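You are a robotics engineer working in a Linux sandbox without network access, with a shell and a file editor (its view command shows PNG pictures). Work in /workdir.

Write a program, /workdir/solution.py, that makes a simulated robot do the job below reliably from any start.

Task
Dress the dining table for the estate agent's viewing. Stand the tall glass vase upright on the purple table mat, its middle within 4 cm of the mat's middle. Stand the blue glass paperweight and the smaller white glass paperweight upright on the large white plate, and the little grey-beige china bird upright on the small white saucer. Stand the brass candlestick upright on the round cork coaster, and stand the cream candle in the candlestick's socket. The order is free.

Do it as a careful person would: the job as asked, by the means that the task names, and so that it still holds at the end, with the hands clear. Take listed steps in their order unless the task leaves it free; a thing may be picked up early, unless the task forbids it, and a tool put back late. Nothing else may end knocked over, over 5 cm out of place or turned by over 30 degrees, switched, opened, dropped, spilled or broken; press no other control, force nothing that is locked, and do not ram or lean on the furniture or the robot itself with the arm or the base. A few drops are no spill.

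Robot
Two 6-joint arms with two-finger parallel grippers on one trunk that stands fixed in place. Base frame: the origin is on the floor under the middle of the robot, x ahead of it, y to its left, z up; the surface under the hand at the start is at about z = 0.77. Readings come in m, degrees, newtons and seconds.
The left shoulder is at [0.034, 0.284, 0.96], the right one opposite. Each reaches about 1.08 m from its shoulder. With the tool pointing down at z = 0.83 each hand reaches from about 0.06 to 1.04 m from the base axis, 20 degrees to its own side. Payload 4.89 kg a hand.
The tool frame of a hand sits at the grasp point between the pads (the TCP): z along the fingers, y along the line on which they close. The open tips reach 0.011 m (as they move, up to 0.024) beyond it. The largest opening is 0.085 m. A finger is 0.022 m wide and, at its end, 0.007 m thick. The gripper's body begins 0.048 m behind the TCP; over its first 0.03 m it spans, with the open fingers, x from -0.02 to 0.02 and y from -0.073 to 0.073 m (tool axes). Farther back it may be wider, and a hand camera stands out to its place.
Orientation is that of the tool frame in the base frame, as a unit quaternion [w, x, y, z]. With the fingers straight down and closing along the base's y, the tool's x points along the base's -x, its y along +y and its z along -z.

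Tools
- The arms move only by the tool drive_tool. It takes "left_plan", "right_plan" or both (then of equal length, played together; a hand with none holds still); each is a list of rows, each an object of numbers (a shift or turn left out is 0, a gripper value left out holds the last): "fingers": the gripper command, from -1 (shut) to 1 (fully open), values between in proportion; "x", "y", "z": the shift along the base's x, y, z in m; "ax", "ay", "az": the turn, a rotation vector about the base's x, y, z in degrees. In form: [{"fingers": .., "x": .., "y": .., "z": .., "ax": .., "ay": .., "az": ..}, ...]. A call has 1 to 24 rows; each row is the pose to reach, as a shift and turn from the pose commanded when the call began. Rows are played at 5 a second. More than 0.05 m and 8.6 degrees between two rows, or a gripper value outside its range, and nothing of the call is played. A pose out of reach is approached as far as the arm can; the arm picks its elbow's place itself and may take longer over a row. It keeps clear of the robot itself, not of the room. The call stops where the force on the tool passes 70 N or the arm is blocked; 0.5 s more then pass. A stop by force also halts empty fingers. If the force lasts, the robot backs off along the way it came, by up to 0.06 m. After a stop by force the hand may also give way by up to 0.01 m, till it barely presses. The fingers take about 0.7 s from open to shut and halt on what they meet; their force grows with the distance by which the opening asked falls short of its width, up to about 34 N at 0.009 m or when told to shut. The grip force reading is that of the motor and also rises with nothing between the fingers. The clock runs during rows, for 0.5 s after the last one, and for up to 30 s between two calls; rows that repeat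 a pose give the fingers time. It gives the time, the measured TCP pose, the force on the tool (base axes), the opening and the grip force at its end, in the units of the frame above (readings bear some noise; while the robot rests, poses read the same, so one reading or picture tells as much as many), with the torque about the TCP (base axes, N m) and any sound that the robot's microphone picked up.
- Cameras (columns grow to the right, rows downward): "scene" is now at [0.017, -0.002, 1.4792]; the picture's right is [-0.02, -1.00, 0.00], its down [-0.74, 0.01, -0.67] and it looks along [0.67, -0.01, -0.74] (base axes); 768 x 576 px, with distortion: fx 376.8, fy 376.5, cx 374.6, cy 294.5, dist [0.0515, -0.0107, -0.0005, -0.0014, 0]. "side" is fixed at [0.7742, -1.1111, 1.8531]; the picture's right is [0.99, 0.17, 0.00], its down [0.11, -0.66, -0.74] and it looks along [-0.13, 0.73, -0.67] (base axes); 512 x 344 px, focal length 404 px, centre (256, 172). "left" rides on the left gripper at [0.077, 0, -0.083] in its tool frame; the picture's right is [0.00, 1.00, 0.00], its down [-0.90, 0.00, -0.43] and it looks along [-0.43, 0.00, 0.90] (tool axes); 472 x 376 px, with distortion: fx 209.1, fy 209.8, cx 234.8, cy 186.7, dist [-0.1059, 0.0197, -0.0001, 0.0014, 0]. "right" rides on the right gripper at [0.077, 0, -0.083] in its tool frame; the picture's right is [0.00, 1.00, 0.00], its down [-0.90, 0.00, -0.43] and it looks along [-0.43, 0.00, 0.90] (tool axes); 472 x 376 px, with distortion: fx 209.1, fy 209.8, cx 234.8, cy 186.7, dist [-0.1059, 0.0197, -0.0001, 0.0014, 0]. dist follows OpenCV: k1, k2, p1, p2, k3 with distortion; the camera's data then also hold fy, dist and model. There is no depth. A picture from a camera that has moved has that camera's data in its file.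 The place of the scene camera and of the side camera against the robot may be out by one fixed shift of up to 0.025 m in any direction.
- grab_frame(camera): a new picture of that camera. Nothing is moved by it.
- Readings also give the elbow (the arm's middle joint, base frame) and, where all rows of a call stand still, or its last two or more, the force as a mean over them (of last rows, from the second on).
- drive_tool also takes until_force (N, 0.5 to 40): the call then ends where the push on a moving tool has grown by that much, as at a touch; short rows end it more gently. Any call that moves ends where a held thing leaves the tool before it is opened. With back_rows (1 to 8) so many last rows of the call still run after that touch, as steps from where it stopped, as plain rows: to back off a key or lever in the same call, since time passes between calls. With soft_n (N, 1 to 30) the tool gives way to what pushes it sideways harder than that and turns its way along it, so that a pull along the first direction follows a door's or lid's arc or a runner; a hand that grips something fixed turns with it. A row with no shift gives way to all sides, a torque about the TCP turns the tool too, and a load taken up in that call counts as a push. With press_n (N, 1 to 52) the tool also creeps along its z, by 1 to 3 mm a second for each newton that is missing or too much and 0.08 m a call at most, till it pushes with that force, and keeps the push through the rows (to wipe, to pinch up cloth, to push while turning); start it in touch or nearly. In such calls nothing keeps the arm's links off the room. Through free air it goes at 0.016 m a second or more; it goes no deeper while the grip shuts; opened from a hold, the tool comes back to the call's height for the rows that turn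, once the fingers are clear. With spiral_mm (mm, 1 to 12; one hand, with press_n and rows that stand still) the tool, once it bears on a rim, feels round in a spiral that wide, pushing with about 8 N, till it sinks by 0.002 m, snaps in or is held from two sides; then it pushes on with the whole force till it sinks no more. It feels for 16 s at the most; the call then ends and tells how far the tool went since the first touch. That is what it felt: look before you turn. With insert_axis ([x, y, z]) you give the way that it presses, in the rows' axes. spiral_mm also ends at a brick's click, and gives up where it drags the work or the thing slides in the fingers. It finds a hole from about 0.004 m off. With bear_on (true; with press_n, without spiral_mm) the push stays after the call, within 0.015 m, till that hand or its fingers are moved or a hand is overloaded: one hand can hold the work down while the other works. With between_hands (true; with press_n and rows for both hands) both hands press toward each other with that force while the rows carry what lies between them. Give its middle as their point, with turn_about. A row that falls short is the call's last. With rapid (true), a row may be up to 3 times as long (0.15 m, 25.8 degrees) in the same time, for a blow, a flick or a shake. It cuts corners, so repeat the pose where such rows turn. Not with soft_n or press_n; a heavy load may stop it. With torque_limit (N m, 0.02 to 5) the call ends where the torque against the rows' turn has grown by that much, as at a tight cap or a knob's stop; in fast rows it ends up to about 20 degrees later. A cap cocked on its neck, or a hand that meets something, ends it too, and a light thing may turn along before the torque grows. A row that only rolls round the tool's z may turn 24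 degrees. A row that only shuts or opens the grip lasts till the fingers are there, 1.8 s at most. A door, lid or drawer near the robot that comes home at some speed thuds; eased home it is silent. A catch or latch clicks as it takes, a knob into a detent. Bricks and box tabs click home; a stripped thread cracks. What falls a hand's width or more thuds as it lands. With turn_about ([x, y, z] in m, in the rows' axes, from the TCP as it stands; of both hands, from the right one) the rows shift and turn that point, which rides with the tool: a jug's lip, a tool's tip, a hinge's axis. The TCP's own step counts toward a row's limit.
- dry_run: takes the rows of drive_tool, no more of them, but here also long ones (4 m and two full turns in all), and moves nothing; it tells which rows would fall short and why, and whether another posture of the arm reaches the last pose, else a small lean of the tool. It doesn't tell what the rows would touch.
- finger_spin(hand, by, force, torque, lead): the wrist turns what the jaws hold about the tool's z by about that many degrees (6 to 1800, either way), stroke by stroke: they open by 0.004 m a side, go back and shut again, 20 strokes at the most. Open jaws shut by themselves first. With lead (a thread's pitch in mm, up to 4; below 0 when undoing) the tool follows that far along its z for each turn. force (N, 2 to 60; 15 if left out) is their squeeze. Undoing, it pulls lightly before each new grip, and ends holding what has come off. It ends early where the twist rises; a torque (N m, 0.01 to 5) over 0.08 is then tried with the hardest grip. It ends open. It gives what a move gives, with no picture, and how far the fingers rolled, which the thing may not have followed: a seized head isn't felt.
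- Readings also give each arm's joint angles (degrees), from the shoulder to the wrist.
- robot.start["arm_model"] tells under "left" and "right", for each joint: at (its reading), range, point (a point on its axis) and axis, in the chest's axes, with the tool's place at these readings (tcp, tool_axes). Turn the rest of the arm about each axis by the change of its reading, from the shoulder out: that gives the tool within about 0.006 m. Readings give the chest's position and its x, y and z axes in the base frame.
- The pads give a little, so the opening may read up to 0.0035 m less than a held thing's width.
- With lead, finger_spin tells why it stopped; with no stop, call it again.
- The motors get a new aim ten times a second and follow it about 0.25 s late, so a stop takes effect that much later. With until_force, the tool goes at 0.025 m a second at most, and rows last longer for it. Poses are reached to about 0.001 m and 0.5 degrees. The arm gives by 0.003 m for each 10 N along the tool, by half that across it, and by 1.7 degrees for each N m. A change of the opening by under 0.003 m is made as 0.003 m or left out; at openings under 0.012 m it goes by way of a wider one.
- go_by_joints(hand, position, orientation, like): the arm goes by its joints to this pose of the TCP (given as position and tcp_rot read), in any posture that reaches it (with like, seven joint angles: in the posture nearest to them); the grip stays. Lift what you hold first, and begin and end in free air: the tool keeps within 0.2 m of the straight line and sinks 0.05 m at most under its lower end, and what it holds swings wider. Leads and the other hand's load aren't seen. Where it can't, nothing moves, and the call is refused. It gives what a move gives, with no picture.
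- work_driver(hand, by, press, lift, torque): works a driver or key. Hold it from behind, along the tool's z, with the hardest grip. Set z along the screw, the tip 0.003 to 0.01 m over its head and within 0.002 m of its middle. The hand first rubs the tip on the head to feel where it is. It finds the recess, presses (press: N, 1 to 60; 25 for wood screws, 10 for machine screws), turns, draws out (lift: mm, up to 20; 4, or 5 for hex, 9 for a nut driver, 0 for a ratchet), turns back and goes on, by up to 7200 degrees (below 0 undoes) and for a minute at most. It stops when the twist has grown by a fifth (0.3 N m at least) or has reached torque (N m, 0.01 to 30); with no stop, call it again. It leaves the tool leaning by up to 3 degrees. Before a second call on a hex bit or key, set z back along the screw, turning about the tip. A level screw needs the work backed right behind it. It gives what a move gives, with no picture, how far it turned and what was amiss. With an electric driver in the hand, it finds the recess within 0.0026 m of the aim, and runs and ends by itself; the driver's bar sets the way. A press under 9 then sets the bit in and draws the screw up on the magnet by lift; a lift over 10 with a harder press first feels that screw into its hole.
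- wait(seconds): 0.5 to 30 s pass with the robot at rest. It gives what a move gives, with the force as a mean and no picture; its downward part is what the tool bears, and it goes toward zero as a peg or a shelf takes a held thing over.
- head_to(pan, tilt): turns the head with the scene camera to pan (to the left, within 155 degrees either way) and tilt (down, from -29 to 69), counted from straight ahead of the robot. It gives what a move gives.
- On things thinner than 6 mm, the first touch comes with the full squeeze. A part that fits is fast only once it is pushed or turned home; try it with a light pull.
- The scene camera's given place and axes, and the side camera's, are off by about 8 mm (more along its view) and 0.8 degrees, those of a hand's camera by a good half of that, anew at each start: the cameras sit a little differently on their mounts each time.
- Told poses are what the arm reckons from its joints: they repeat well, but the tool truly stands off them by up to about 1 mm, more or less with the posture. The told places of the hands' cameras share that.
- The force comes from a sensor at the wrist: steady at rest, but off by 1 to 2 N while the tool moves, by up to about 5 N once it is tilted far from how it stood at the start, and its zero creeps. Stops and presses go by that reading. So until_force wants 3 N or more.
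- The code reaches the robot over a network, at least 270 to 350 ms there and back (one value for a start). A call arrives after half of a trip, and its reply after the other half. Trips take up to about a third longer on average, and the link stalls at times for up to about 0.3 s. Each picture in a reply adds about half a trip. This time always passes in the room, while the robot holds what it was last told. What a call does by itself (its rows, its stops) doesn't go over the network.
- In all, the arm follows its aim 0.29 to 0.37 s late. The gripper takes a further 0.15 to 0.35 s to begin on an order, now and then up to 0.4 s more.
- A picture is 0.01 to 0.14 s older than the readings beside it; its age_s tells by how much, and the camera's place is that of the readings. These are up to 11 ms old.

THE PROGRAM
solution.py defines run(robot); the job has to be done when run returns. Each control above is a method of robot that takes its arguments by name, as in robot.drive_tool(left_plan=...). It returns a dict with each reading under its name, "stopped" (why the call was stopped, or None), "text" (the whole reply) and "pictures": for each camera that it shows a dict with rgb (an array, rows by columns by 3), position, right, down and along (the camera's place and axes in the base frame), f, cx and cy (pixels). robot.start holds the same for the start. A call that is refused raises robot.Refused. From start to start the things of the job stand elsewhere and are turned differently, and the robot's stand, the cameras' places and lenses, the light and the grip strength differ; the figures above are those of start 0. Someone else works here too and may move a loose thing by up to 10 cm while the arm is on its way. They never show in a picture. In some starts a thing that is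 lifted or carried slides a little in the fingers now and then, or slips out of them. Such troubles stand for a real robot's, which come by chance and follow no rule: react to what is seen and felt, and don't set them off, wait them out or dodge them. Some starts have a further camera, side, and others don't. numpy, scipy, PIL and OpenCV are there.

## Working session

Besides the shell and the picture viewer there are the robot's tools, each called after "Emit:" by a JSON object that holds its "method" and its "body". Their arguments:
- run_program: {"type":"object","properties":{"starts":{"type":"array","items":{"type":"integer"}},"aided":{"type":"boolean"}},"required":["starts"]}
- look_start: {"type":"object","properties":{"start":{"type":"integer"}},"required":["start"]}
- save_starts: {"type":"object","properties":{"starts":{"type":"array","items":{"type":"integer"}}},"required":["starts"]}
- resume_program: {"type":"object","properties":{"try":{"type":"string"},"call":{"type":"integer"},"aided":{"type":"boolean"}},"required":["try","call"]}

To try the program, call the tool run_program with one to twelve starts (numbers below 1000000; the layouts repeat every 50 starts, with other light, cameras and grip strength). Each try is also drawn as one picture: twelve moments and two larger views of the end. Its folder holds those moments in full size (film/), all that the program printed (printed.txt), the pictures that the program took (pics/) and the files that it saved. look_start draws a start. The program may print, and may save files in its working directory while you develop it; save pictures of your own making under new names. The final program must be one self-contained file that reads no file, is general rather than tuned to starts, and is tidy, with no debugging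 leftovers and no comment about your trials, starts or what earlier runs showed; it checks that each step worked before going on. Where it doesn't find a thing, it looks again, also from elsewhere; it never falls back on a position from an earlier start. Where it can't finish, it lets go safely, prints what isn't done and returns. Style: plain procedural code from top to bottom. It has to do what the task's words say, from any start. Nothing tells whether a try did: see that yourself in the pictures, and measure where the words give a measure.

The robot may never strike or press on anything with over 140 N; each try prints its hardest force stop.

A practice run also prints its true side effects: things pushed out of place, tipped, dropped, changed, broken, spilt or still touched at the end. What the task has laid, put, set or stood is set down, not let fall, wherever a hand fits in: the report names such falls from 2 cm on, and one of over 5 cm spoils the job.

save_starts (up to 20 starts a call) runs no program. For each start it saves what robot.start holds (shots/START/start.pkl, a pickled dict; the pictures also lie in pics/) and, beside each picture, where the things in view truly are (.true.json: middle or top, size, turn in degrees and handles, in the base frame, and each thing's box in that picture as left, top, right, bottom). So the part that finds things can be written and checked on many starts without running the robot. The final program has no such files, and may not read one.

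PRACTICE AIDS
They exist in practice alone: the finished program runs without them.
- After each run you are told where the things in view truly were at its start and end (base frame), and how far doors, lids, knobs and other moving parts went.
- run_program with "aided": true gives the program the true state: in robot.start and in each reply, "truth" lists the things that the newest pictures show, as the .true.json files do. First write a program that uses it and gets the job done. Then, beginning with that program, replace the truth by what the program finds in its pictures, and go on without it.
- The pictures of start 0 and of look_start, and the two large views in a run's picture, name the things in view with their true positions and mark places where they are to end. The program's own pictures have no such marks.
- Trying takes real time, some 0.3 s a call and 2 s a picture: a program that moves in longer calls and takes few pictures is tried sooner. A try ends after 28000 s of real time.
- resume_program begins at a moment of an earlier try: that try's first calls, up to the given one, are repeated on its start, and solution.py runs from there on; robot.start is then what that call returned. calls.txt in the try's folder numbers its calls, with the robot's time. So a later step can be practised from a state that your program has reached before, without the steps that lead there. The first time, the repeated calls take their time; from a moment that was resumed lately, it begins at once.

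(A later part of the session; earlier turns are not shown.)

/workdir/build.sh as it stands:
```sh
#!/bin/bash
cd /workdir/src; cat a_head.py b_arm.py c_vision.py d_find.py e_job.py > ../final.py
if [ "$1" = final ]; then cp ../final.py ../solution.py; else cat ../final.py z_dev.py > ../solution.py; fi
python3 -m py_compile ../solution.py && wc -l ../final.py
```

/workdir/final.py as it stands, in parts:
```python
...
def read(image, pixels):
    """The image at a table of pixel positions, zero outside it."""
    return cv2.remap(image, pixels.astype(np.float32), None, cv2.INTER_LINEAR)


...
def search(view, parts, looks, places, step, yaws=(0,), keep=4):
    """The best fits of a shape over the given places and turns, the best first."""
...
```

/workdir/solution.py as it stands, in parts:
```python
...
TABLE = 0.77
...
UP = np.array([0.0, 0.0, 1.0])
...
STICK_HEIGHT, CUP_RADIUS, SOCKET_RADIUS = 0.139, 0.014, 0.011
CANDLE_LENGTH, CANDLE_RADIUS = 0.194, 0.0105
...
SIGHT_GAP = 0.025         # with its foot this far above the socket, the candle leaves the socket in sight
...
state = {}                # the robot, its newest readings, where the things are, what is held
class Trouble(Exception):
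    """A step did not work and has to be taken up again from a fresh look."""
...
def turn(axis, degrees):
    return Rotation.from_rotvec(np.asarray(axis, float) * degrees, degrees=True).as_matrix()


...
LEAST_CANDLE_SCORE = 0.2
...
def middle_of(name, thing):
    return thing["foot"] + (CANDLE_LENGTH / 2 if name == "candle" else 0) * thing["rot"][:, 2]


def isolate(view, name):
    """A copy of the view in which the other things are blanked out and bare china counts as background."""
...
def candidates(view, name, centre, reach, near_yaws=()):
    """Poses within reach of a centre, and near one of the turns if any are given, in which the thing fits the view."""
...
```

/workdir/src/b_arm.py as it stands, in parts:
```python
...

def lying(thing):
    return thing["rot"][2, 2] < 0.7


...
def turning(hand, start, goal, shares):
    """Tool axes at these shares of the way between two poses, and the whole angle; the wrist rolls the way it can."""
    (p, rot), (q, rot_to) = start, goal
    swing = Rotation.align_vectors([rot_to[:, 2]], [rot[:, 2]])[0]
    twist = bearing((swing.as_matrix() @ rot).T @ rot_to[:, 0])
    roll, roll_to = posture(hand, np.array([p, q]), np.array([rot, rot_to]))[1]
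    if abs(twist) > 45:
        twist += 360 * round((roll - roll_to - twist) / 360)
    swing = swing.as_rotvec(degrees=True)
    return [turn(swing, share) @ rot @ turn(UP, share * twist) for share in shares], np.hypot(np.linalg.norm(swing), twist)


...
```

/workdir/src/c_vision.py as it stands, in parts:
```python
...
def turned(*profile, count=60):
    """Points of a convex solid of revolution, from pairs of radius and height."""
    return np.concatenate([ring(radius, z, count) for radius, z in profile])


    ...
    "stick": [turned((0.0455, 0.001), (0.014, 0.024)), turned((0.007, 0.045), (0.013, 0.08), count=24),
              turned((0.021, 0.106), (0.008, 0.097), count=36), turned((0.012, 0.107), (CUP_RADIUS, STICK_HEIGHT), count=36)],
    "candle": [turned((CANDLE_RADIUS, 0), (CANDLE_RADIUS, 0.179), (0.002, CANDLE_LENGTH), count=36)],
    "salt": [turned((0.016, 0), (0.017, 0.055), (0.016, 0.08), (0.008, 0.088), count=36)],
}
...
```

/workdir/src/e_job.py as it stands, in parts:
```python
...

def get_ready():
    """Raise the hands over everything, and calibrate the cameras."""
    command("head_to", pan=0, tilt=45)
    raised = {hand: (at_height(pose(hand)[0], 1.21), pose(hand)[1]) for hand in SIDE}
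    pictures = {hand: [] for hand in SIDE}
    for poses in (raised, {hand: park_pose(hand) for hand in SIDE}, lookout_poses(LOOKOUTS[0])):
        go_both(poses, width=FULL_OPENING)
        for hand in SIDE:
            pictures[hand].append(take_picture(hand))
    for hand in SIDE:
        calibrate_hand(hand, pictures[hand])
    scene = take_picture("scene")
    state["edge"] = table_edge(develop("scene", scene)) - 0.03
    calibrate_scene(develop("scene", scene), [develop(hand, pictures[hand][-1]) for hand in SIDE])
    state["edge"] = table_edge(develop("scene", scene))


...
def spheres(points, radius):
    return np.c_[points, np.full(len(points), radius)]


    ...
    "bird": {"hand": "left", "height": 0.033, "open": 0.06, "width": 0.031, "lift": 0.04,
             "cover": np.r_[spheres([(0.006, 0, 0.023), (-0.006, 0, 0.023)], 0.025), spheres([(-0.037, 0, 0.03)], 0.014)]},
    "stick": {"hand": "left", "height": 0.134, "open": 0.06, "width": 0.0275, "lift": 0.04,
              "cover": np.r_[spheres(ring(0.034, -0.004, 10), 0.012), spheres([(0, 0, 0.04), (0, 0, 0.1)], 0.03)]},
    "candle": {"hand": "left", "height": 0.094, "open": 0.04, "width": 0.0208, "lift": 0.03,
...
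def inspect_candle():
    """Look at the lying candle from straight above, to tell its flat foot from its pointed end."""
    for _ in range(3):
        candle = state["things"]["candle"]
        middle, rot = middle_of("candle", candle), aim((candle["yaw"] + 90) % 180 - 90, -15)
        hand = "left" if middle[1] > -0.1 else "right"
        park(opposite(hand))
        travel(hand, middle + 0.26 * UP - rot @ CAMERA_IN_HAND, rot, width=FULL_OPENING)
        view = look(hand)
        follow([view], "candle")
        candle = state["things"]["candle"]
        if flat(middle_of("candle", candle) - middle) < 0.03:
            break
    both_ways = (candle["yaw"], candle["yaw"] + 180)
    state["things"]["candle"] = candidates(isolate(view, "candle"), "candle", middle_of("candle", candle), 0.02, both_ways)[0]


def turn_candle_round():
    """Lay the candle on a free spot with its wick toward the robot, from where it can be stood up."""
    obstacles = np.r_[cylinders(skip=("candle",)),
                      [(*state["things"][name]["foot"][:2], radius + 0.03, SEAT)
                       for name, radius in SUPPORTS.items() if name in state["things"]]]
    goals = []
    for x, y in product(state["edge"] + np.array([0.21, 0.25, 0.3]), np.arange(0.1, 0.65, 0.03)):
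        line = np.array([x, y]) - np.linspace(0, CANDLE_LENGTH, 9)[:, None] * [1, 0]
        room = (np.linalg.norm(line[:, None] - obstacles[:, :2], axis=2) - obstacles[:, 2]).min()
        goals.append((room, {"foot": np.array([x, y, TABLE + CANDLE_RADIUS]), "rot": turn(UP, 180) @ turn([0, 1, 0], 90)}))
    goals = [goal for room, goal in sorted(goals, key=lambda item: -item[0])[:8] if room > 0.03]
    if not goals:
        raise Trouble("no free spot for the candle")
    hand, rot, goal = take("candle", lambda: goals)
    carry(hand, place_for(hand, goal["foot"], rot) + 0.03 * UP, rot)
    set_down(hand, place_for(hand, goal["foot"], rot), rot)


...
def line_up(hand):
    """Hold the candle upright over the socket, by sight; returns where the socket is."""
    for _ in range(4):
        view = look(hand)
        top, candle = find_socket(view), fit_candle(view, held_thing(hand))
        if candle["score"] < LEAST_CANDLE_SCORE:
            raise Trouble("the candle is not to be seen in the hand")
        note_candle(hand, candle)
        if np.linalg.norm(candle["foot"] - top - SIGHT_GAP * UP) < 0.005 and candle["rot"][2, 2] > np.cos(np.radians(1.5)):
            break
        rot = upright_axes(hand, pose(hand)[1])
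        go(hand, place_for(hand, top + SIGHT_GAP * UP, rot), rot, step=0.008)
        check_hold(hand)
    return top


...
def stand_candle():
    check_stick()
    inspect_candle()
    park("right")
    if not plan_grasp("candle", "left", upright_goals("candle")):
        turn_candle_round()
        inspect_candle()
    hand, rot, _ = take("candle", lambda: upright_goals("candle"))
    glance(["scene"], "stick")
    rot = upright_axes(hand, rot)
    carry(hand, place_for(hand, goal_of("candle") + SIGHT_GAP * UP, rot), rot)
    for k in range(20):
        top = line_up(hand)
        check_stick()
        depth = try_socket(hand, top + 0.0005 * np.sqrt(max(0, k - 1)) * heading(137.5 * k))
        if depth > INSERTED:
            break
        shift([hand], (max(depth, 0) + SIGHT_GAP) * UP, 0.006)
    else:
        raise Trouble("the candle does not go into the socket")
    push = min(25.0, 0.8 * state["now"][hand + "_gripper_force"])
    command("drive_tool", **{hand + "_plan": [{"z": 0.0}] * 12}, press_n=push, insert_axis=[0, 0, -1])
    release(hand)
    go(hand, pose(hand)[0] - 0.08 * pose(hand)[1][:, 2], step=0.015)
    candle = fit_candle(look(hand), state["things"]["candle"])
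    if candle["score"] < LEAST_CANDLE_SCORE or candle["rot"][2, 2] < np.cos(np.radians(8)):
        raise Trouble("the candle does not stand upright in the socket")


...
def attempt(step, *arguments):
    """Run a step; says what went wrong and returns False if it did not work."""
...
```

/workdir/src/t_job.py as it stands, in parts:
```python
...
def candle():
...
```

```bash
cd /workdir && python3 - <<'E'
import ast,re,collections
src=open('final.py').read(); tree=ast.parse(src)
names=collections.Counter(n.id for n in ast.walk(tree) if isinstance(n,ast.Name) and isinstance(n.ctx,ast.Load))
top=[]
for n in tree.body:
    if isinstance(n,(ast.FunctionDef,ast.ClassDef)): top.append(n.name)
    elif isinstance(n,ast.Assign):
        top+=[m.id for t in n.targets for m in ast.walk(t) if isinstance(m,ast.Name)]
    elif isinstance(n,(ast.Import,ast.ImportFrom)): top+=[(a.asname or a.name) for a in n.names]
print('unused top:',[t for t in top if not names[t]])
print('dups:',[t for t,c in collections.Counter(top).items() if c>1])
for f in [n for n in ast.walk(tree) if isinstance(n,ast.FunctionDef)]:
    st={n.id for n in ast.walk(f) if isinstance(n,ast.Name) and isinstance(n.ctx,ast.Store)}|{a.arg for a in f.args.args}
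    ld={n.id for n in ast.walk(f) if isinstance(n,ast.Name) and isinstance(n.ctx,ast.Load)}
    u=st-ld-{'_'}
    if u: print(f.name,u)
print('long:',[(i+1,len(l)) for i,l in enumerate(src.splitlines()) if len(l)>122])
print([l for l in src.splitlines() if re.search(r'open\(|truth|pickle|print\(',l)])
E
```

```text
unused top: ['run']
dups: []
long: [(221, 123), (377, 126), (941, 123), (1135, 126), (1147, 123), (1174, 123)]
['        print("Trouble:", trouble)', '            print(f"Not done: the {name} does not stand on the {JOBS[name]}.")']
```

```bash
cd /workdir && python3 - <<'E'
import re
def sub(f,a,b):
    s=open(f).read(); assert s.count(a)==1,(f,a,s.count(a)); open(f,'w').write(s.replace(a,b))
sub('src/b_arm.py','''    return [turn(swing, share) @ rot @ turn(UP, share * twist) for share in shares], np.hypot(np.linalg.norm(swing), twist)
''','''    rots = [turn(swing, share) @ rot @ turn(UP, share * twist) for share in shares]
    return rots, np.hypot(np.linalg.norm(swing), twist)
''')
sub('src/c_vision.py','''              turned((0.021, 0.106), (0.008, 0.097), count=36), turned((0.012, 0.107), (CUP_RADIUS, STICK_HEIGHT), count=36)],
''','''              turned((0.021, 0.106), (0.008, 0.097), count=36),
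              turned((0.012, 0.107), (CUP_RADIUS, STICK_HEIGHT), count=36)],
''')
sub('src/e_job.py','''             "cover": np.r_[spheres([(0.006, 0, 0.023), (-0.006, 0, 0.023)], 0.025), spheres([(-0.037, 0, 0.03)], 0.014)]},
''','''             "cover": np.r_[spheres([(0.006, 0, 0.023), (-0.006, 0, 0.023)], 0.025),
                            spheres([(-0.037, 0, 0.03)], 0.014)]},
''')
sub('src/e_job.py','''    both_ways = (candle["yaw"], candle["yaw"] + 180)
    state["things"]["candle"] = candidates(isolate(view, "candle"), "candle", middle_of("candle", candle), 0.02, both_ways)[0]
''','''    both_ways = (candle["yaw"], candle["yaw"] + 180)
    fits = candidates(isolate(view, "candle"), "candle", middle_of("candle", candle), 0.02, both_ways)
    if not fits:
        raise Trouble("the candle's ends cannot be told apart")
    state["things"]["candle"] = fits[0]
''')
sub('src/e_job.py','''        goals.append((room, {"foot": np.array([x, y, TABLE + CANDLE_RADIUS]), "rot": turn(UP, 180) @ turn([0, 1, 0], 90)}))
''','''        goals.append((room, {"foot": np.array([x, y, TABLE + CANDLE_RADIUS]), "rot": wick_inward}))
''')
sub('src/e_job.py','''    goals = []
    for x, y in product''','''    wick_inward = turn(UP, 180) @ turn([0, 1, 0], 90)
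    goals = []
    for x, y in product''')
sub('src/e_job.py','''        if np.linalg.norm(candle["foot"] - top - SIGHT_GAP * UP) < 0.005 and candle["rot"][2, 2] > np.cos(np.radians(1.5)):
''','''        if np.linalg.norm(candle["foot"] - top - SIGHT_GAP * UP) < 0.005 and lean_of(candle) < 1.5:
''')
sub('src/e_job.py','''    if candle["score"] < LEAST_CANDLE_SCORE or candle["rot"][2, 2] < np.cos(np.radians(8)):
''','''    if candle["score"] < LEAST_CANDLE_SCORE or lean_of(candle) > 8:
''')
sub('src/b_arm.py','''def lying(thing):
    return thing["rot"][2, 2] < 0.7
''','''def lean_of(thing):
    return np.degrees(np.arccos(np.clip(thing["rot"][2, 2], -1, 1)))


def lying(thing):
    return lean_of(thing) > 45
''')
sub('src/e_job.py','''    get_ready()
    attempt(survey)
    tries''','''    if not (attempt(get_ready) or attempt(get_ready)):
        print("Not done: the robot could not get ready, and nothing has been moved.")
        return
    attempt(survey)
    tries''')
E
./build.sh final; awk 'length>122{print NR": "length}' solution.py
```

```text
1404 ../final.py
```

Emit:
{"method": "run_program", "body": {"starts": [100,101,102,103,104,105,106,107,108,109,110,111], "aided": false}}

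```text
start 100: the program ran to its end; ended at 284 s after 150 calls; force stops 0; side effects: none; picture: runs/020_start100/film.png
truly, at the start (base frame, m): tall glass vase middle [0.697, -0.06, 0.939], turned -88.0 degrees; table mat middle [0.94, 0.01, 0.773], turned -90.0 degrees; glass paperweight middle [0.6, -0.533, 0.805], turned 105.0 degrees; dinner plate middle [0.83, -0.29, 0.782], turned -90.0 degrees; glass paperweight middle [0.587, -0.238, 0.793], turned -16.0 degrees; china bird middle [0.556, -0.076, 0.796], turned 65.0 degrees; saucer middle [0.896, 0.332, 0.78], turned 0.0 degrees; brass candlestick middle [0.707, 0.404, 0.84], turned 97.0 degrees; coaster middle [0.558, 0.172, 0.773], turned 108.0 degrees; dinner candle middle [0.573, 0.31, 0.78], turned -90.0 degrees; left candlestick's socket top [0.707, 0.404, 0.882], turned 97.0 degrees; salt shaker middle [0.65, 0.5, 0.814], turned -90.0 degrees
truly, at the end (base frame, m): tall glass vase middle [0.932, 0.008, 0.945], turned -86.0 degrees; table mat middle [0.94, 0.01, 0.773], turned -90.0 degrees; glass paperweight middle [0.867, -0.283, 0.812], turned 107.0 degrees; dinner plate middle [0.83, -0.29, 0.782], turned -90.0 degrees; glass paperweight middle [0.783, -0.302, 0.799], turned -15.0 degrees; china bird middle [0.888, 0.329, 0.802], turned 24.0 degrees; saucer middle [0.896, 0.332, 0.78], turned 0.0 degrees; brass candlestick middle [0.558, 0.173, 0.845], turned 97.0 degrees; coaster middle [0.559, 0.172, 0.773], turned 109.0 degrees; dinner candle middle [0.558, 0.174, 0.988], turned 41.0 degrees; left candlestick's socket top [0.558, 0.173, 0.887], turned 97.0 degrees; salt shaker middle [0.65, 0.5, 0.814], turned -90.0 degrees

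start 101: the program ran to its end; ended at 278 s after 145 calls; force stops 0; side effects: none; picture: runs/020_start101/film.png
truly, at the start (base frame, m): tall glass vase middle [0.768, -0.009, 0.939], turned 25.0 degrees; table mat middle [0.99, -0.04, 0.773], turned -90.0 degrees; glass paperweight middle [0.724, -0.57, 0.805], turned -2.0 degrees; dinner plate middle [0.88, -0.34, 0.782], turned -90.0 degrees; glass paperweight middle [0.626, -0.414, 0.793], turned 122.0 degrees; china bird middle [0.595, -0.092, 0.796], turned 144.0 degrees; saucer middle [0.932, 0.356, 0.78], turned 171.0 degrees; brass candlestick middle [0.838, 0.184, 0.84], turned -89.0 degrees; coaster middle [0.603, 0.052, 0.773], turned 106.0 degrees; dinner candle middle [0.623, 0.26, 0.78], turned -90.0 degrees; left candlestick's socket top [0.838, 0.184, 0.882], turned -89.0 degrees
truly, at the end (base frame, m): tall glass vase middle [0.989, -0.043, 0.945], turned 27.0 degrees; table mat middle [0.99, -0.04, 0.773], turned -90.0 degrees; glass paperweight middle [0.921, -0.335, 0.812], turned -2.0 degrees; dinner plate middle [0.88, -0.34, 0.782], turned -90.0 degrees; glass paperweight middle [0.834, -0.347, 0.799], turned 123.0 degrees; china bird middle [0.942, 0.352, 0.802], turned 160.0 degrees; saucer middle [0.932, 0.356, 0.78], turned 171.0 degrees; brass candlestick middle [0.602, 0.055, 0.845], turned -89.0 degrees; coaster middle [0.603, 0.052, 0.773], turned 106.0 degrees; dinner candle middle [0.602, 0.055, 0.988], turned 60.0 degrees; left candlestick's socket top [0.602, 0.055, 0.887], turned -89.0 degrees

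start 102: the program ran to its end; ended at 474 s after 247 calls; force stops 0; side effects: none; picture: runs/020_start102/film.png
truly, at the start (base frame, m): tall glass vase middle [0.759, -0.075, 0.939], turned -97.0 degrees; table mat middle [0.99, -0.04, 0.773], turned -90.0 degrees; glass paperweight middle [0.626, -0.392, 0.805], turned -143.0 degrees; dinner plate middle [0.892, -0.414, 0.782], turned -176.0 degrees; glass paperweight middle [0.597, -0.175, 0.793], turned 2.0 degrees; china bird middle [0.757, -0.207, 0.796], turned 172.0 degrees; saucer middle [0.922, 0.272, 0.78], turned -155.0 degrees; brass candlestick middle [0.68, 0.339, 0.84], turned 1.0 degrees; coaster middle [0.674, 0.119, 0.773], turned -149.0 degrees; dinner candle middle [0.623, 0.26, 0.78], turned -90.0 degrees; left candlestick's socket top [0.68, 0.339, 0.882], turned 1.0 degrees
truly, at the end (base frame, m): tall glass vase middle [0.99, -0.036, 0.945], turned -94.0 degrees; table mat middle [0.99, -0.04, 0.773], turned -90.0 degrees; glass paperweight middle [0.932, -0.412, 0.812], turned -144.0 degrees; dinner plate middle [0.892, -0.414, 0.782], turned -176.0 degrees; glass paperweight middle [0.845, -0.417, 0.799], turned 2.0 degrees; china bird middle [0.932, 0.273, 0.802], turned -179.0 degrees; saucer middle [0.922, 0.272, 0.78], turned -155.0 degrees; brass candlestick middle [0.673, 0.121, 0.845], turned 1.0 degrees; coaster middle [0.674, 0.119, 0.773], turned -149.0 degrees; dinner candle middle [0.674, 0.123, 0.988], turned 59.0 degrees; left candlestick's socket top [0.673, 0.121, 0.887], turned 1.0 degrees
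Trouble: the bird does not stay where it is seen
Trouble: the bird does not stay where it is seen
Trouble: the bird does not stay where it is seen
Trouble: the bird is not to be seen where it was

start 103: the program ran to its end; ended at 303 s after 170 calls; force stops 0; side effects: none; picture: runs/020_start103/film.png
truly, at the start (base frame, m): tall glass vase middle [0.796, -0.044, 0.939], turned 0.0 degrees; table mat middle [0.99, 0.01, 0.773], turned -90.0 degrees; glass paperweight middle [0.798, -0.532, 0.805], turned 122.0 degrees; dinner plate middle [0.88, -0.29, 0.782], turned -90.0 degrees; glass paperweight middle [0.589, -0.287, 0.793], turned 114.0 degrees; china bird middle [0.635, -0.172, 0.796], turned -8.0 degrees; saucer middle [0.97, 0.26, 0.78], turned -90.0 degrees; brass candlestick middle [0.821, 0.236, 0.84], turned -15.0 degrees; coaster middle [0.643, 0.165, 0.773], turned -147.0 degrees; dinner candle middle [0.623, 0.31, 0.78], turned -90.0 degrees; left candlestick's socket top [0.821, 0.236, 0.882], turned -15.0 degrees
truly, at the end (base frame, m): tall glass vase middle [0.983, 0.011, 0.945], turned 0.0 degrees; table mat middle [0.99, 0.01, 0.773], turned -90.0 degrees; glass paperweight middle [0.919, -0.283, 0.812], turned 93.0 degrees; dinner plate middle [0.88, -0.29, 0.782], turned -90.0 degrees; glass paperweight middle [0.834, -0.299, 0.799], turned 104.0 degrees; china bird middle [0.962, 0.261, 0.802], turned -8.0 degrees; saucer middle [0.97, 0.26, 0.78], turned -90.0 degrees; brass candlestick middle [0.639, 0.167, 0.845], turned -13.0 degrees; coaster middle [0.644, 0.165, 0.773], turned -147.0 degrees; dinner candle middle [0.638, 0.168, 0.988], turned 46.0 degrees; left candlestick's socket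 top [0.639, 0.167, 0.887], turned -13.0 degrees
Trouble: the right hand was held up: stopped in row 6 (right hand): the held thing left the tool; the commanded pose is now the measured one

start 104: the program ran to its end; ended at 267 s after 148 calls; force stops 0; side effects: none; picture: runs/020_start104/film.png
truly, at the start (base frame, m): tall glass vase middle [0.581, 0.023, 0.939], turned -169.0 degrees; table mat middle [0.89, 0.01, 0.773], turned -90.0 degrees; glass paperweight middle [0.627, -0.53, 0.805], turned -17.0 degrees; dinner plate middle [0.78, -0.29, 0.782], turned -90.0 degrees; glass paperweight middle [0.593, -0.382, 0.793], turned 153.0 degrees; china bird middle [0.666, -0.106, 0.796], turned -154.0 degrees; saucer middle [0.87, 0.26, 0.78], turned -90.0 degrees; brass candlestick middle [0.705, 0.382, 0.84], turned -26.0 degrees; coaster middle [0.693, 0.209, 0.773], turned -94.0 degrees; dinner candle middle [0.523, 0.31, 0.78], turned -90.0 degrees; left candlestick's socket top [0.705, 0.382, 0.882], turned -26.0 degrees
truly, at the end (base frame, m): tall glass vase middle [0.885, 0.009, 0.945], turned -169.0 degrees; table mat middle [0.89, 0.01, 0.773], turned -90.0 degrees; glass paperweight middle [0.82, -0.283, 0.812], turned -17.0 degrees; dinner plate middle [0.78, -0.29, 0.782], turned -90.0 degrees; glass paperweight middle [0.735, -0.3, 0.799], turned 153.0 degrees; china bird middle [0.879, 0.262, 0.802], turned -171.0 degrees; saucer middle [0.87, 0.26, 0.78], turned -90.0 degrees; brass candlestick middle [0.692, 0.212, 0.845], turned -27.0 degrees; coaster middle [0.693, 0.209, 0.773], turned -94.0 degrees; dinner candle middle [0.691, 0.213, 0.988], turned 61.0 degrees; left candlestick's socket top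 [0.692, 0.212, 0.887], turned -27.0 degrees; salt shaker middle [0.6, 0.5, 0.814], turned -90.0 degrees

start 105: the program ran to its end; ended at 267 s after 152 calls; force stops 0; side effects: none; picture: runs/020_start105/film.png
truly, at the start (base frame, m): tall glass vase middle [0.732, 0.024, 0.939], turned 166.0 degrees; table mat middle [0.94, 0.06, 0.773], turned -90.0 degrees; glass paperweight middle [0.589, -0.522, 0.805], turned 104.0 degrees; dinner plate middle [0.83, -0.24, 0.782], turned -90.0 degrees; glass paperweight middle [0.594, -0.14, 0.793], turned 177.0 degrees; china bird middle [0.557, -0.003, 0.796], turned 126.0 degrees; saucer middle [0.8, 0.372, 0.78], turned 111.0 degrees; brass candlestick middle [0.741, 0.208, 0.84], turned 82.0 degrees; coaster middle [0.577, 0.195, 0.773], turned 100.0 degrees; dinner candle middle [0.573, 0.36, 0.78], turned -90.0 degrees; left candlestick's socket top [0.741, 0.208, 0.882], turned 82.0 degrees
truly, at the end (base frame, m): tall glass vase middle [0.944, 0.055, 0.945], turned 164.0 degrees; table mat middle [0.94, 0.06, 0.773], turned -90.0 degrees; glass paperweight middle [0.87, -0.23, 0.812], turned 104.0 degrees; dinner plate middle [0.83, -0.24, 0.782], turned -90.0 degrees; glass paperweight middle [0.788, -0.253, 0.799], turned 177.0 degrees; china bird middle [0.81, 0.368, 0.802], turned 162.0 degrees; saucer middle [0.8, 0.372, 0.78], turned 111.0 degrees; brass candlestick middle [0.579, 0.197, 0.845], turned 84.0 degrees; coaster middle [0.577, 0.195, 0.773], turned 100.0 degrees; dinner candle middle [0.568, 0.21, 0.983], turned -129.0 degrees; left candlestick's socket top [0.579, 0.197, 0.887], turned 84.0 degrees; salt shaker middle [0.65, 0.55, 0.814], turned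 -90.0 degrees

start 106: the program ran to its end; ended at 266 s after 149 calls; force stops 0; side effects: none; picture: runs/020_start106/film.png
truly, at the start (base frame, m): tall glass vase middle [0.75, 0.06, 0.939], turned -90.0 degrees; table mat middle [0.94, 0.06, 0.773], turned -90.0 degrees; glass paperweight middle [0.749, -0.44, 0.805], turned 96.0 degrees; dinner plate middle [0.83, -0.24, 0.782], turned -90.0 degrees; glass paperweight middle [0.56, -0.155, 0.793], turned 140.0 degrees; china bird middle [0.559, -0.001, 0.796], turned 7.0 degrees; saucer middle [0.785, 0.461, 0.78], turned -176.0 degrees; brass candlestick middle [0.755, 0.274, 0.84], turned -164.0 degrees; coaster middle [0.604, 0.149, 0.773], turned 47.0 degrees; dinner candle middle [0.573, 0.36, 0.78], turned -90.0 degrees; left candlestick's socket top [0.755, 0.274, 0.882], turned -164.0 degrees
truly, at the end (base frame, m): tall glass vase middle [0.939, 0.054, 0.945], turned -89.0 degrees; table mat middle [0.94, 0.06, 0.773], turned -90.0 degrees; glass paperweight middle [0.866, -0.232, 0.812], turned 97.0 degrees; dinner plate middle [0.83, -0.24, 0.782], turned -90.0 degrees; glass paperweight middle [0.781, -0.253, 0.799], turned 139.0 degrees; china bird middle [0.776, 0.459, 0.802], turned 13.0 degrees; saucer middle [0.785, 0.461, 0.78], turned -176.0 degrees; brass candlestick middle [0.602, 0.152, 0.845], turned -162.0 degrees; coaster middle [0.605, 0.149, 0.773], turned 47.0 degrees; dinner candle middle [0.602, 0.152, 0.988], turned 41.0 degrees; left candlestick's socket top [0.602, 0.152, 0.887], turned -162.0 degrees; salt shaker middle [0.65, 0.55, 0.814], turned -90.0 degrees

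start 107: the program ran to its end; ended at 317 s after 169 calls; force stops 0; side effects: dinner plate was pushed out of place; picture: runs/020_start107/film.png
truly, at the start (base frame, m): tall glass vase middle [0.75, 0.01, 0.939], turned -90.0 degrees; table mat middle [0.94, 0.01, 0.773], turned -90.0 degrees; glass paperweight middle [0.555, -0.296, 0.805], turned 154.0 degrees; dinner plate middle [0.842, -0.335, 0.782], turned -5.0 degrees; glass paperweight middle [0.761, -0.102, 0.793], turned 78.0 degrees; china bird middle [0.641, -0.095, 0.796], turned -93.0 degrees; saucer middle [0.92, 0.26, 0.78], turned -90.0 degrees; brass candlestick middle [0.8, 0.4, 0.84], turned 1.0 degrees; coaster middle [0.565, 0.074, 0.773], turned -79.0 degrees; dinner candle middle [0.573, 0.31, 0.78], turned -90.0 degrees; left candlestick's socket top [0.8, 0.4, 0.882], turned 1.0 degrees
truly, at the end (base frame, m): tall glass vase middle [0.937, 0.008, 0.945], turned -91.0 degrees; table mat middle [0.94, 0.01, 0.773], turned -90.0 degrees; glass paperweight middle [1.091, -0.358, 0.812], turned 162.0 degrees; dinner plate middle [1.044, -0.358, 0.782], turned -5.0 degrees; glass paperweight middle [1.003, -0.359, 0.799], turned 128.0 degrees; china bird middle [0.911, 0.264, 0.802], turned -23.0 degrees; saucer middle [0.92, 0.26, 0.78], turned -90.0 degrees; brass candlestick middle [0.564, 0.076, 0.845], turned 1.0 degrees; coaster middle [0.565, 0.074, 0.773], turned -79.0 degrees; dinner candle middle [0.564, 0.077, 0.987], turned 41.0 degrees; left candlestick's socket top [0.564, 0.076, 0.887], turned 1.0 degrees; salt shaker middle [0.65, 0.5, 0.814], turned -90.0 degrees
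Trouble: the plate is not to be seen where it was

start 108: the program ran to its end; ended at 357 s after 200 calls; force stops 0; side effects: none; picture: runs/020_start108/film.png
truly, at the start (base frame, m): tall glass vase middle [0.651, -0.026, 0.939], turned -93.0 degrees; table mat middle [0.89, 0.01, 0.773], turned -90.0 degrees; glass paperweight middle [0.505, -0.435, 0.805], turned -98.0 degrees; dinner plate middle [0.777, -0.335, 0.782], turned -88.0 degrees; glass paperweight middle [0.736, -0.144, 0.793], turned 179.0 degrees; china bird middle [0.527, -0.061, 0.796], turned -119.0 degrees; saucer middle [0.87, 0.26, 0.78], turned -90.0 degrees; brass candlestick middle [0.716, 0.267, 0.84], turned -109.0 degrees; coaster middle [0.513, 0.174, 0.773], turned -153.0 degrees; dinner candle middle [0.523, 0.31, 0.78], turned -90.0 degrees; left candlestick's socket top [0.716, 0.267, 0.882], turned -109.0 degrees
truly, at the end (base frame, m): tall glass vase middle [0.91, 0.011, 0.945], turned -86.0 degrees; table mat middle [0.89, 0.01, 0.773], turned -90.0 degrees; glass paperweight middle [0.819, -0.33, 0.812], turned -98.0 degrees; dinner plate middle [0.777, -0.335, 0.782], turned -88.0 degrees; glass paperweight middle [0.731, -0.342, 0.799], turned 119.0 degrees; china bird middle [0.878, 0.262, 0.802], turned -162.0 degrees; saucer middle [0.87, 0.26, 0.78], turned -90.0 degrees; brass candlestick middle [0.515, 0.176, 0.845], turned -119.0 degrees; coaster middle [0.513, 0.174, 0.773], turned -153.0 degrees; dinner candle middle [0.515, 0.176, 0.989], turned 63.0 degrees; left candlestick's socket top [0.515, 0.176, 0.887], turned -119.0 degrees; salt shaker middle [0.6, 0.5, 0.814], turned -90.0 degrees

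start 109: the program ran to its end; ended at 294 s after 161 calls; force stops 0; side effects: none; picture: runs/020_start109/film.png
truly, at the start (base frame, m): tall glass vase middle [0.75, 0.01, 0.939], turned -90.0 degrees; table mat middle [0.94, 0.01, 0.773], turned -90.0 degrees; glass paperweight middle [0.614, -0.538, 0.805], turned 156.0 degrees; dinner plate middle [0.833, -0.439, 0.782], turned 176.0 degrees; glass paperweight middle [0.537, -0.204, 0.793], turned 85.0 degrees; china bird middle [0.722, -0.145, 0.796], turned -178.0 degrees; saucer middle [0.915, 0.295, 0.78], turned 2.0 degrees; brass candlestick middle [0.756, 0.257, 0.84], turned 120.0 degrees; coaster middle [0.604, 0.026, 0.773], turned 29.0 degrees; dinner candle middle [0.573, 0.31, 0.78], turned -90.0 degrees; left candlestick's socket top [0.756, 0.257, 0.882], turned 120.0 degrees
truly, at the end (base frame, m): tall glass vase middle [0.936, 0.011, 0.945], turned -93.0 degrees; table mat middle [0.94, 0.01, 0.773], turned -90.0 degrees; glass paperweight middle [0.872, -0.439, 0.812], turned 156.0 degrees; dinner plate middle [0.833, -0.439, 0.782], turned 176.0 degrees; glass paperweight middle [0.785, -0.439, 0.799], turned 85.0 degrees; china bird middle [0.926, 0.295, 0.802], turned -176.0 degrees; saucer middle [0.915, 0.295, 0.78], turned 2.0 degrees; brass candlestick middle [0.606, 0.027, 0.845], turned 120.0 degrees; coaster middle [0.605, 0.026, 0.773], turned 29.0 degrees; dinner candle middle [0.606, 0.028, 0.988], turned 41.0 degrees; left candlestick's socket top [0.606, 0.027, 0.887], turned 120.0 degrees; salt shaker middle [0.65, 0.5, 0.814], turned -90.0 degrees

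start 110: the program ran to its end; ended at 274 s after 148 calls; force stops 0; side effects: none; picture: runs/020_start110/film.png
truly, at the start (base frame, m): tall glass vase middle [0.75, -0.04, 0.939], turned -90.0 degrees; table mat middle [0.94, -0.04, 0.773], turned -90.0 degrees; glass paperweight middle [0.619, -0.621, 0.805], turned 113.0 degrees; dinner plate middle [0.83, -0.34, 0.782], turned -90.0 degrees; glass paperweight middle [0.583, -0.403, 0.793], turned 47.0 degrees; china bird middle [0.6, -0.159, 0.796], turned 33.0 degrees; saucer middle [0.904, 0.224, 0.78], turned -109.0 degrees; brass candlestick middle [0.705, 0.118, 0.84], turned 115.0 degrees; coaster middle [0.573, 0.168, 0.773], turned -99.0 degrees; dinner candle middle [0.573, 0.26, 0.78], turned -90.0 degrees; left candlestick's socket top [0.705, 0.118, 0.882], turned 115.0 degrees
truly, at the end (base frame, m): tall glass vase middle [0.956, -0.037, 0.945], turned -95.0 degrees; table mat middle [0.94, -0.04, 0.773], turned -90.0 degrees; glass paperweight middle [0.869, -0.338, 0.812], turned 109.0 degrees; dinner plate middle [0.83, -0.34, 0.782], turned -90.0 degrees; glass paperweight middle [0.782, -0.344, 0.799], turned 47.0 degrees; china bird middle [0.896, 0.22, 0.802], turned 23.0 degrees; saucer middle [0.904, 0.224, 0.78], turned -109.0 degrees; brass candlestick middle [0.572, 0.168, 0.845], turned 116.0 degrees; coaster middle [0.573, 0.168, 0.773], turned -99.0 degrees; dinner candle middle [0.572, 0.168, 0.988], turned 56.0 degrees; left candlestick's socket top [0.572, 0.168, 0.887], turned 116.0 degrees; salt shaker middle [0.65, 0.45, 0.814], turned -90.0 degrees

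start 111: the program ran to its end; ended at 291 s after 164 calls; force stops 0; side effects: none; picture: runs/020_start111/film.png
truly, at the start (base frame, m): tall glass vase middle [0.698, -0.069, 0.939], turned 0.0 degrees; table mat middle [0.89, 0.01, 0.773], turned -90.0 degrees; glass paperweight middle [0.485, -0.22, 0.805], turned 179.0 degrees; dinner plate middle [0.78, -0.29, 0.782], turned -90.0 degrees; glass paperweight middle [0.596, -0.249, 0.793], turned -14.0 degrees; china bird middle [0.56, -0.07, 0.796], turned -95.0 degrees; saucer middle [0.87, 0.26, 0.78], turned -90.0 degrees; brass candlestick middle [0.709, 0.301, 0.84], turned -145.0 degrees; coaster middle [0.54, 0.088, 0.773], turned 158.0 degrees; dinner candle middle [0.523, 0.31, 0.78], turned -90.0 degrees; left candlestick's socket top [0.709, 0.301, 0.882], turned -145.0 degrees; salt shaker middle [0.6, 0.5, 0.814], turned -90.0 degrees
truly, at the end (base frame, m): tall glass vase middle [0.89, 0.011, 0.945], turned -1.0 degrees; table mat middle [0.89, 0.01, 0.773], turned -90.0 degrees; glass paperweight middle [0.817, -0.283, 0.812], turned 178.0 degrees; dinner plate middle [0.78, -0.29, 0.782], turned -90.0 degrees; glass paperweight middle [0.732, -0.3, 0.799], turned -1.0 degrees; china bird middle [0.86, 0.264, 0.802], turned -23.0 degrees; saucer middle [0.87, 0.26, 0.78], turned -90.0 degrees; brass candlestick middle [0.539, 0.09, 0.845], turned -146.0 degrees; coaster middle [0.54, 0.088, 0.773], turned 158.0 degrees; dinner candle middle [0.542, 0.089, 0.988], turned 61.0 degrees; left candlestick's socket top [0.539, 0.09, 0.887], turned -146.0 degrees; salt shaker middle [0.6, 0.5, 0.814], turned -90.0 degrees
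Trouble: the stick has slipped out of the fingers
```

View /workdir/runs/020_start107/film.png

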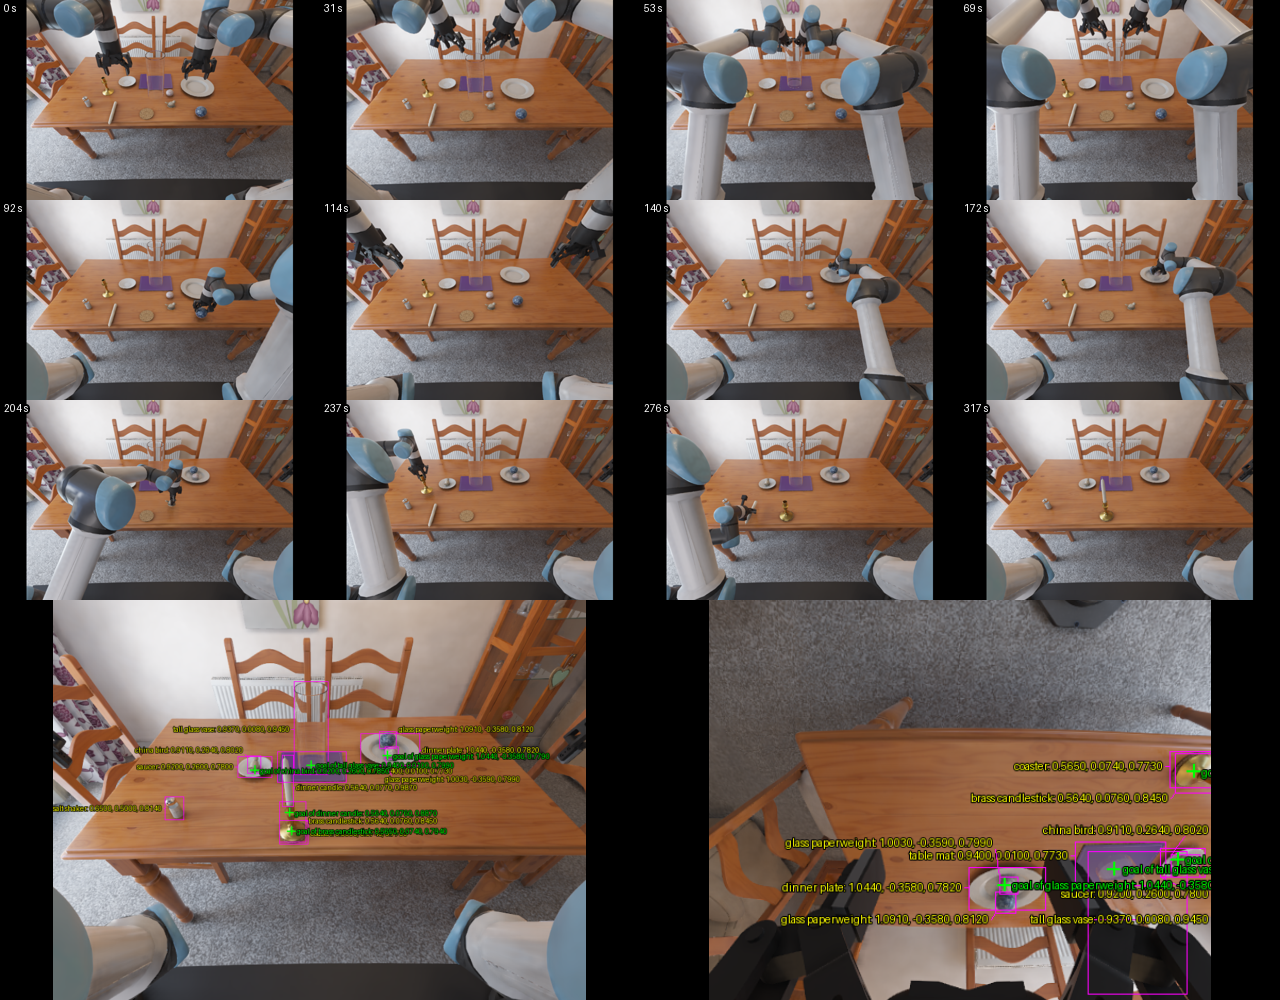

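View /workdir/runs/020_start105/film.png

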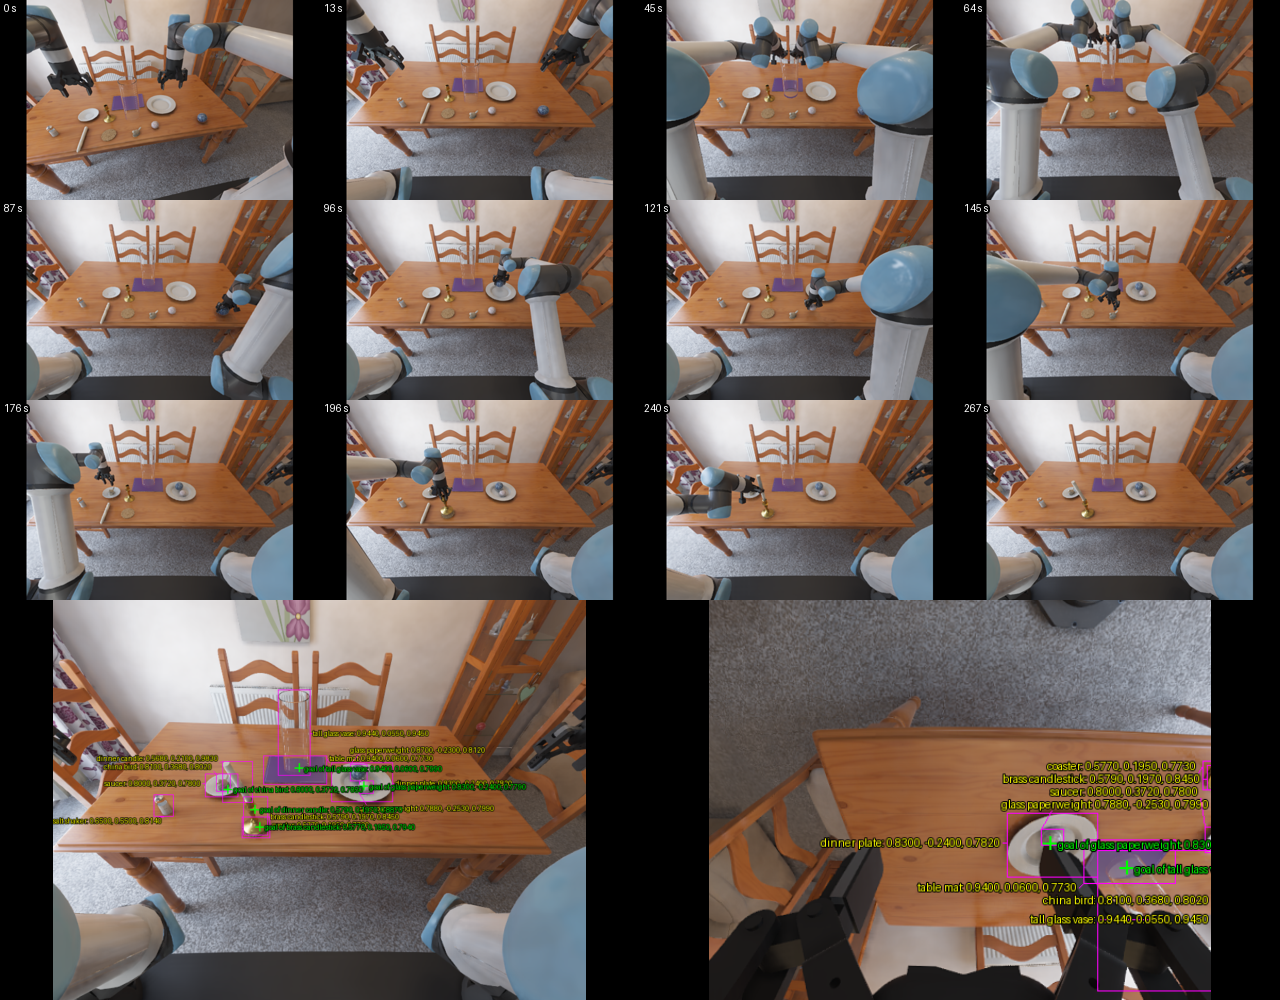

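```bash
cd /workdir; ls runs/020_start107 runs/020_start107/film; cut -c1-230 runs/020_start107/calls.txt | sed -n 30,110p
```

```text
runs/020_start107:
calls.txt
film
film.png
pics
printed.txt
solution.py

runs/020_start107/film:
00_0s.png
01_31s.png
02_53s.png
03_69s.png
04_92s.png
05_114s.png
06_140s.png
07_172s.png
08_204s.png
09_237s.png
10_276s.png
11_317s.png
30 53.5 s drive_tool
31 55.5 s drive_tool
32 59.0 s drive_tool
33 60.8 s drive_tool
34 62.8 s drive_tool
35 65.0 s drive_tool
36 67.0 s drive_tool
37 67.3 s grab_frame
38 68.0 s grab_frame
39 68.5 s grab_frame
40 69.1 s grab_frame
41 69.7 s grab_frame
42 74.0 s drive_tool
43 76.0 s drive_tool
44 79.9 s drive_tool
45 80.2 s grab_frame
46 83.4 s drive_tool
47 83.7 s grab_frame
48 86.7 s drive_tool
49 87.0 s grab_frame
50 88.8 s drive_tool
51 91.4 s drive_tool
52 91.8 s grab_frame
53 96.4 s drive_tool
54 96.7 s grab_frame
55 97.2 s grab_frame
56 99.2 s drive_tool
57 102.5 s drive_tool
58 104.1 s drive_tool
59 106.2 s drive_tool
60 108.4 s drive_tool
61 110.5 s drive_tool
62 113.3 s drive_tool
63 113.7 s grab_frame
64 114.4 s grab_frame
65 115.0 s grab_frame
66 118.1 s drive_tool
67 122.2 s drive_tool
68 122.6 s grab_frame
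69 125.6 s drive_tool
70 125.9 s grab_frame
71 129.1 s drive_tool
72 129.5 s grab_frame
73 131.4 s drive_tool
74 133.4 s drive_tool
75 133.7 s grab_frame
76 139.2 s drive_tool
77 139.5 s grab_frame
78 140.0 s grab_frame
79 141.5 s drive_tool
80 143.6 s drive_tool
81 146.7 s drive_tool
82 148.3 s drive_tool
83 150.2 s drive_tool
84 150.6 s grab_frame
85 154.7 s drive_tool
86 155.1 s grab_frame
87 158.2 s drive_tool
88 158.6 s grab_frame
89 161.6 s drive_tool
90 161.9 s grab_frame
91 163.9 s drive_tool
92 165.8 s drive_tool
93 166.2 s grab_frame
94 171.0 s drive_tool
95 171.4 s grab_frame
96 172.0 s grab_frame
97 173.4 s drive_tool
98 175.6 s drive_tool
99 178.7 s drive_tool
100 180.5 s drive_tool
101 182.2 s drive_tool
102 182.6 s grab_frame
103 187.1 s drive_tool
104 192.4 s drive_tool
105 192.8 s grab_frame
106 195.9 s drive_tool
107 196.3 s grab_frame
108 199.6 s drive_tool
109 199.9 s grab_frame
110 201.9 s drive_tool
```

```bash
cd /workdir && ./build.sh && ls runs/020_start107/pics | head -40
```

```text
1404 ../final.py
000_left.json
000_left.png
000_right.json
000_right.png
000_scene.json
000_scene.png
000_side.json
000_side.png
003_left.json
003_left.png
004_right.json
004_right.png
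007_left.json
007_left.png
008_right.json
008_right.png
010_left.json
010_left.png
011_right.json
011_right.png
012_scene.json
012_scene.png
013_scene.json
013_scene.png
014_left.json
014_left.png
015_right.json
015_right.png
018_left.json
018_left.png
019_right.json
019_right.png
020_scene.json
020_scene.png
021_left.json
021_left.png
022_right.json
022_right.png
024_left.json
024_left.png
```

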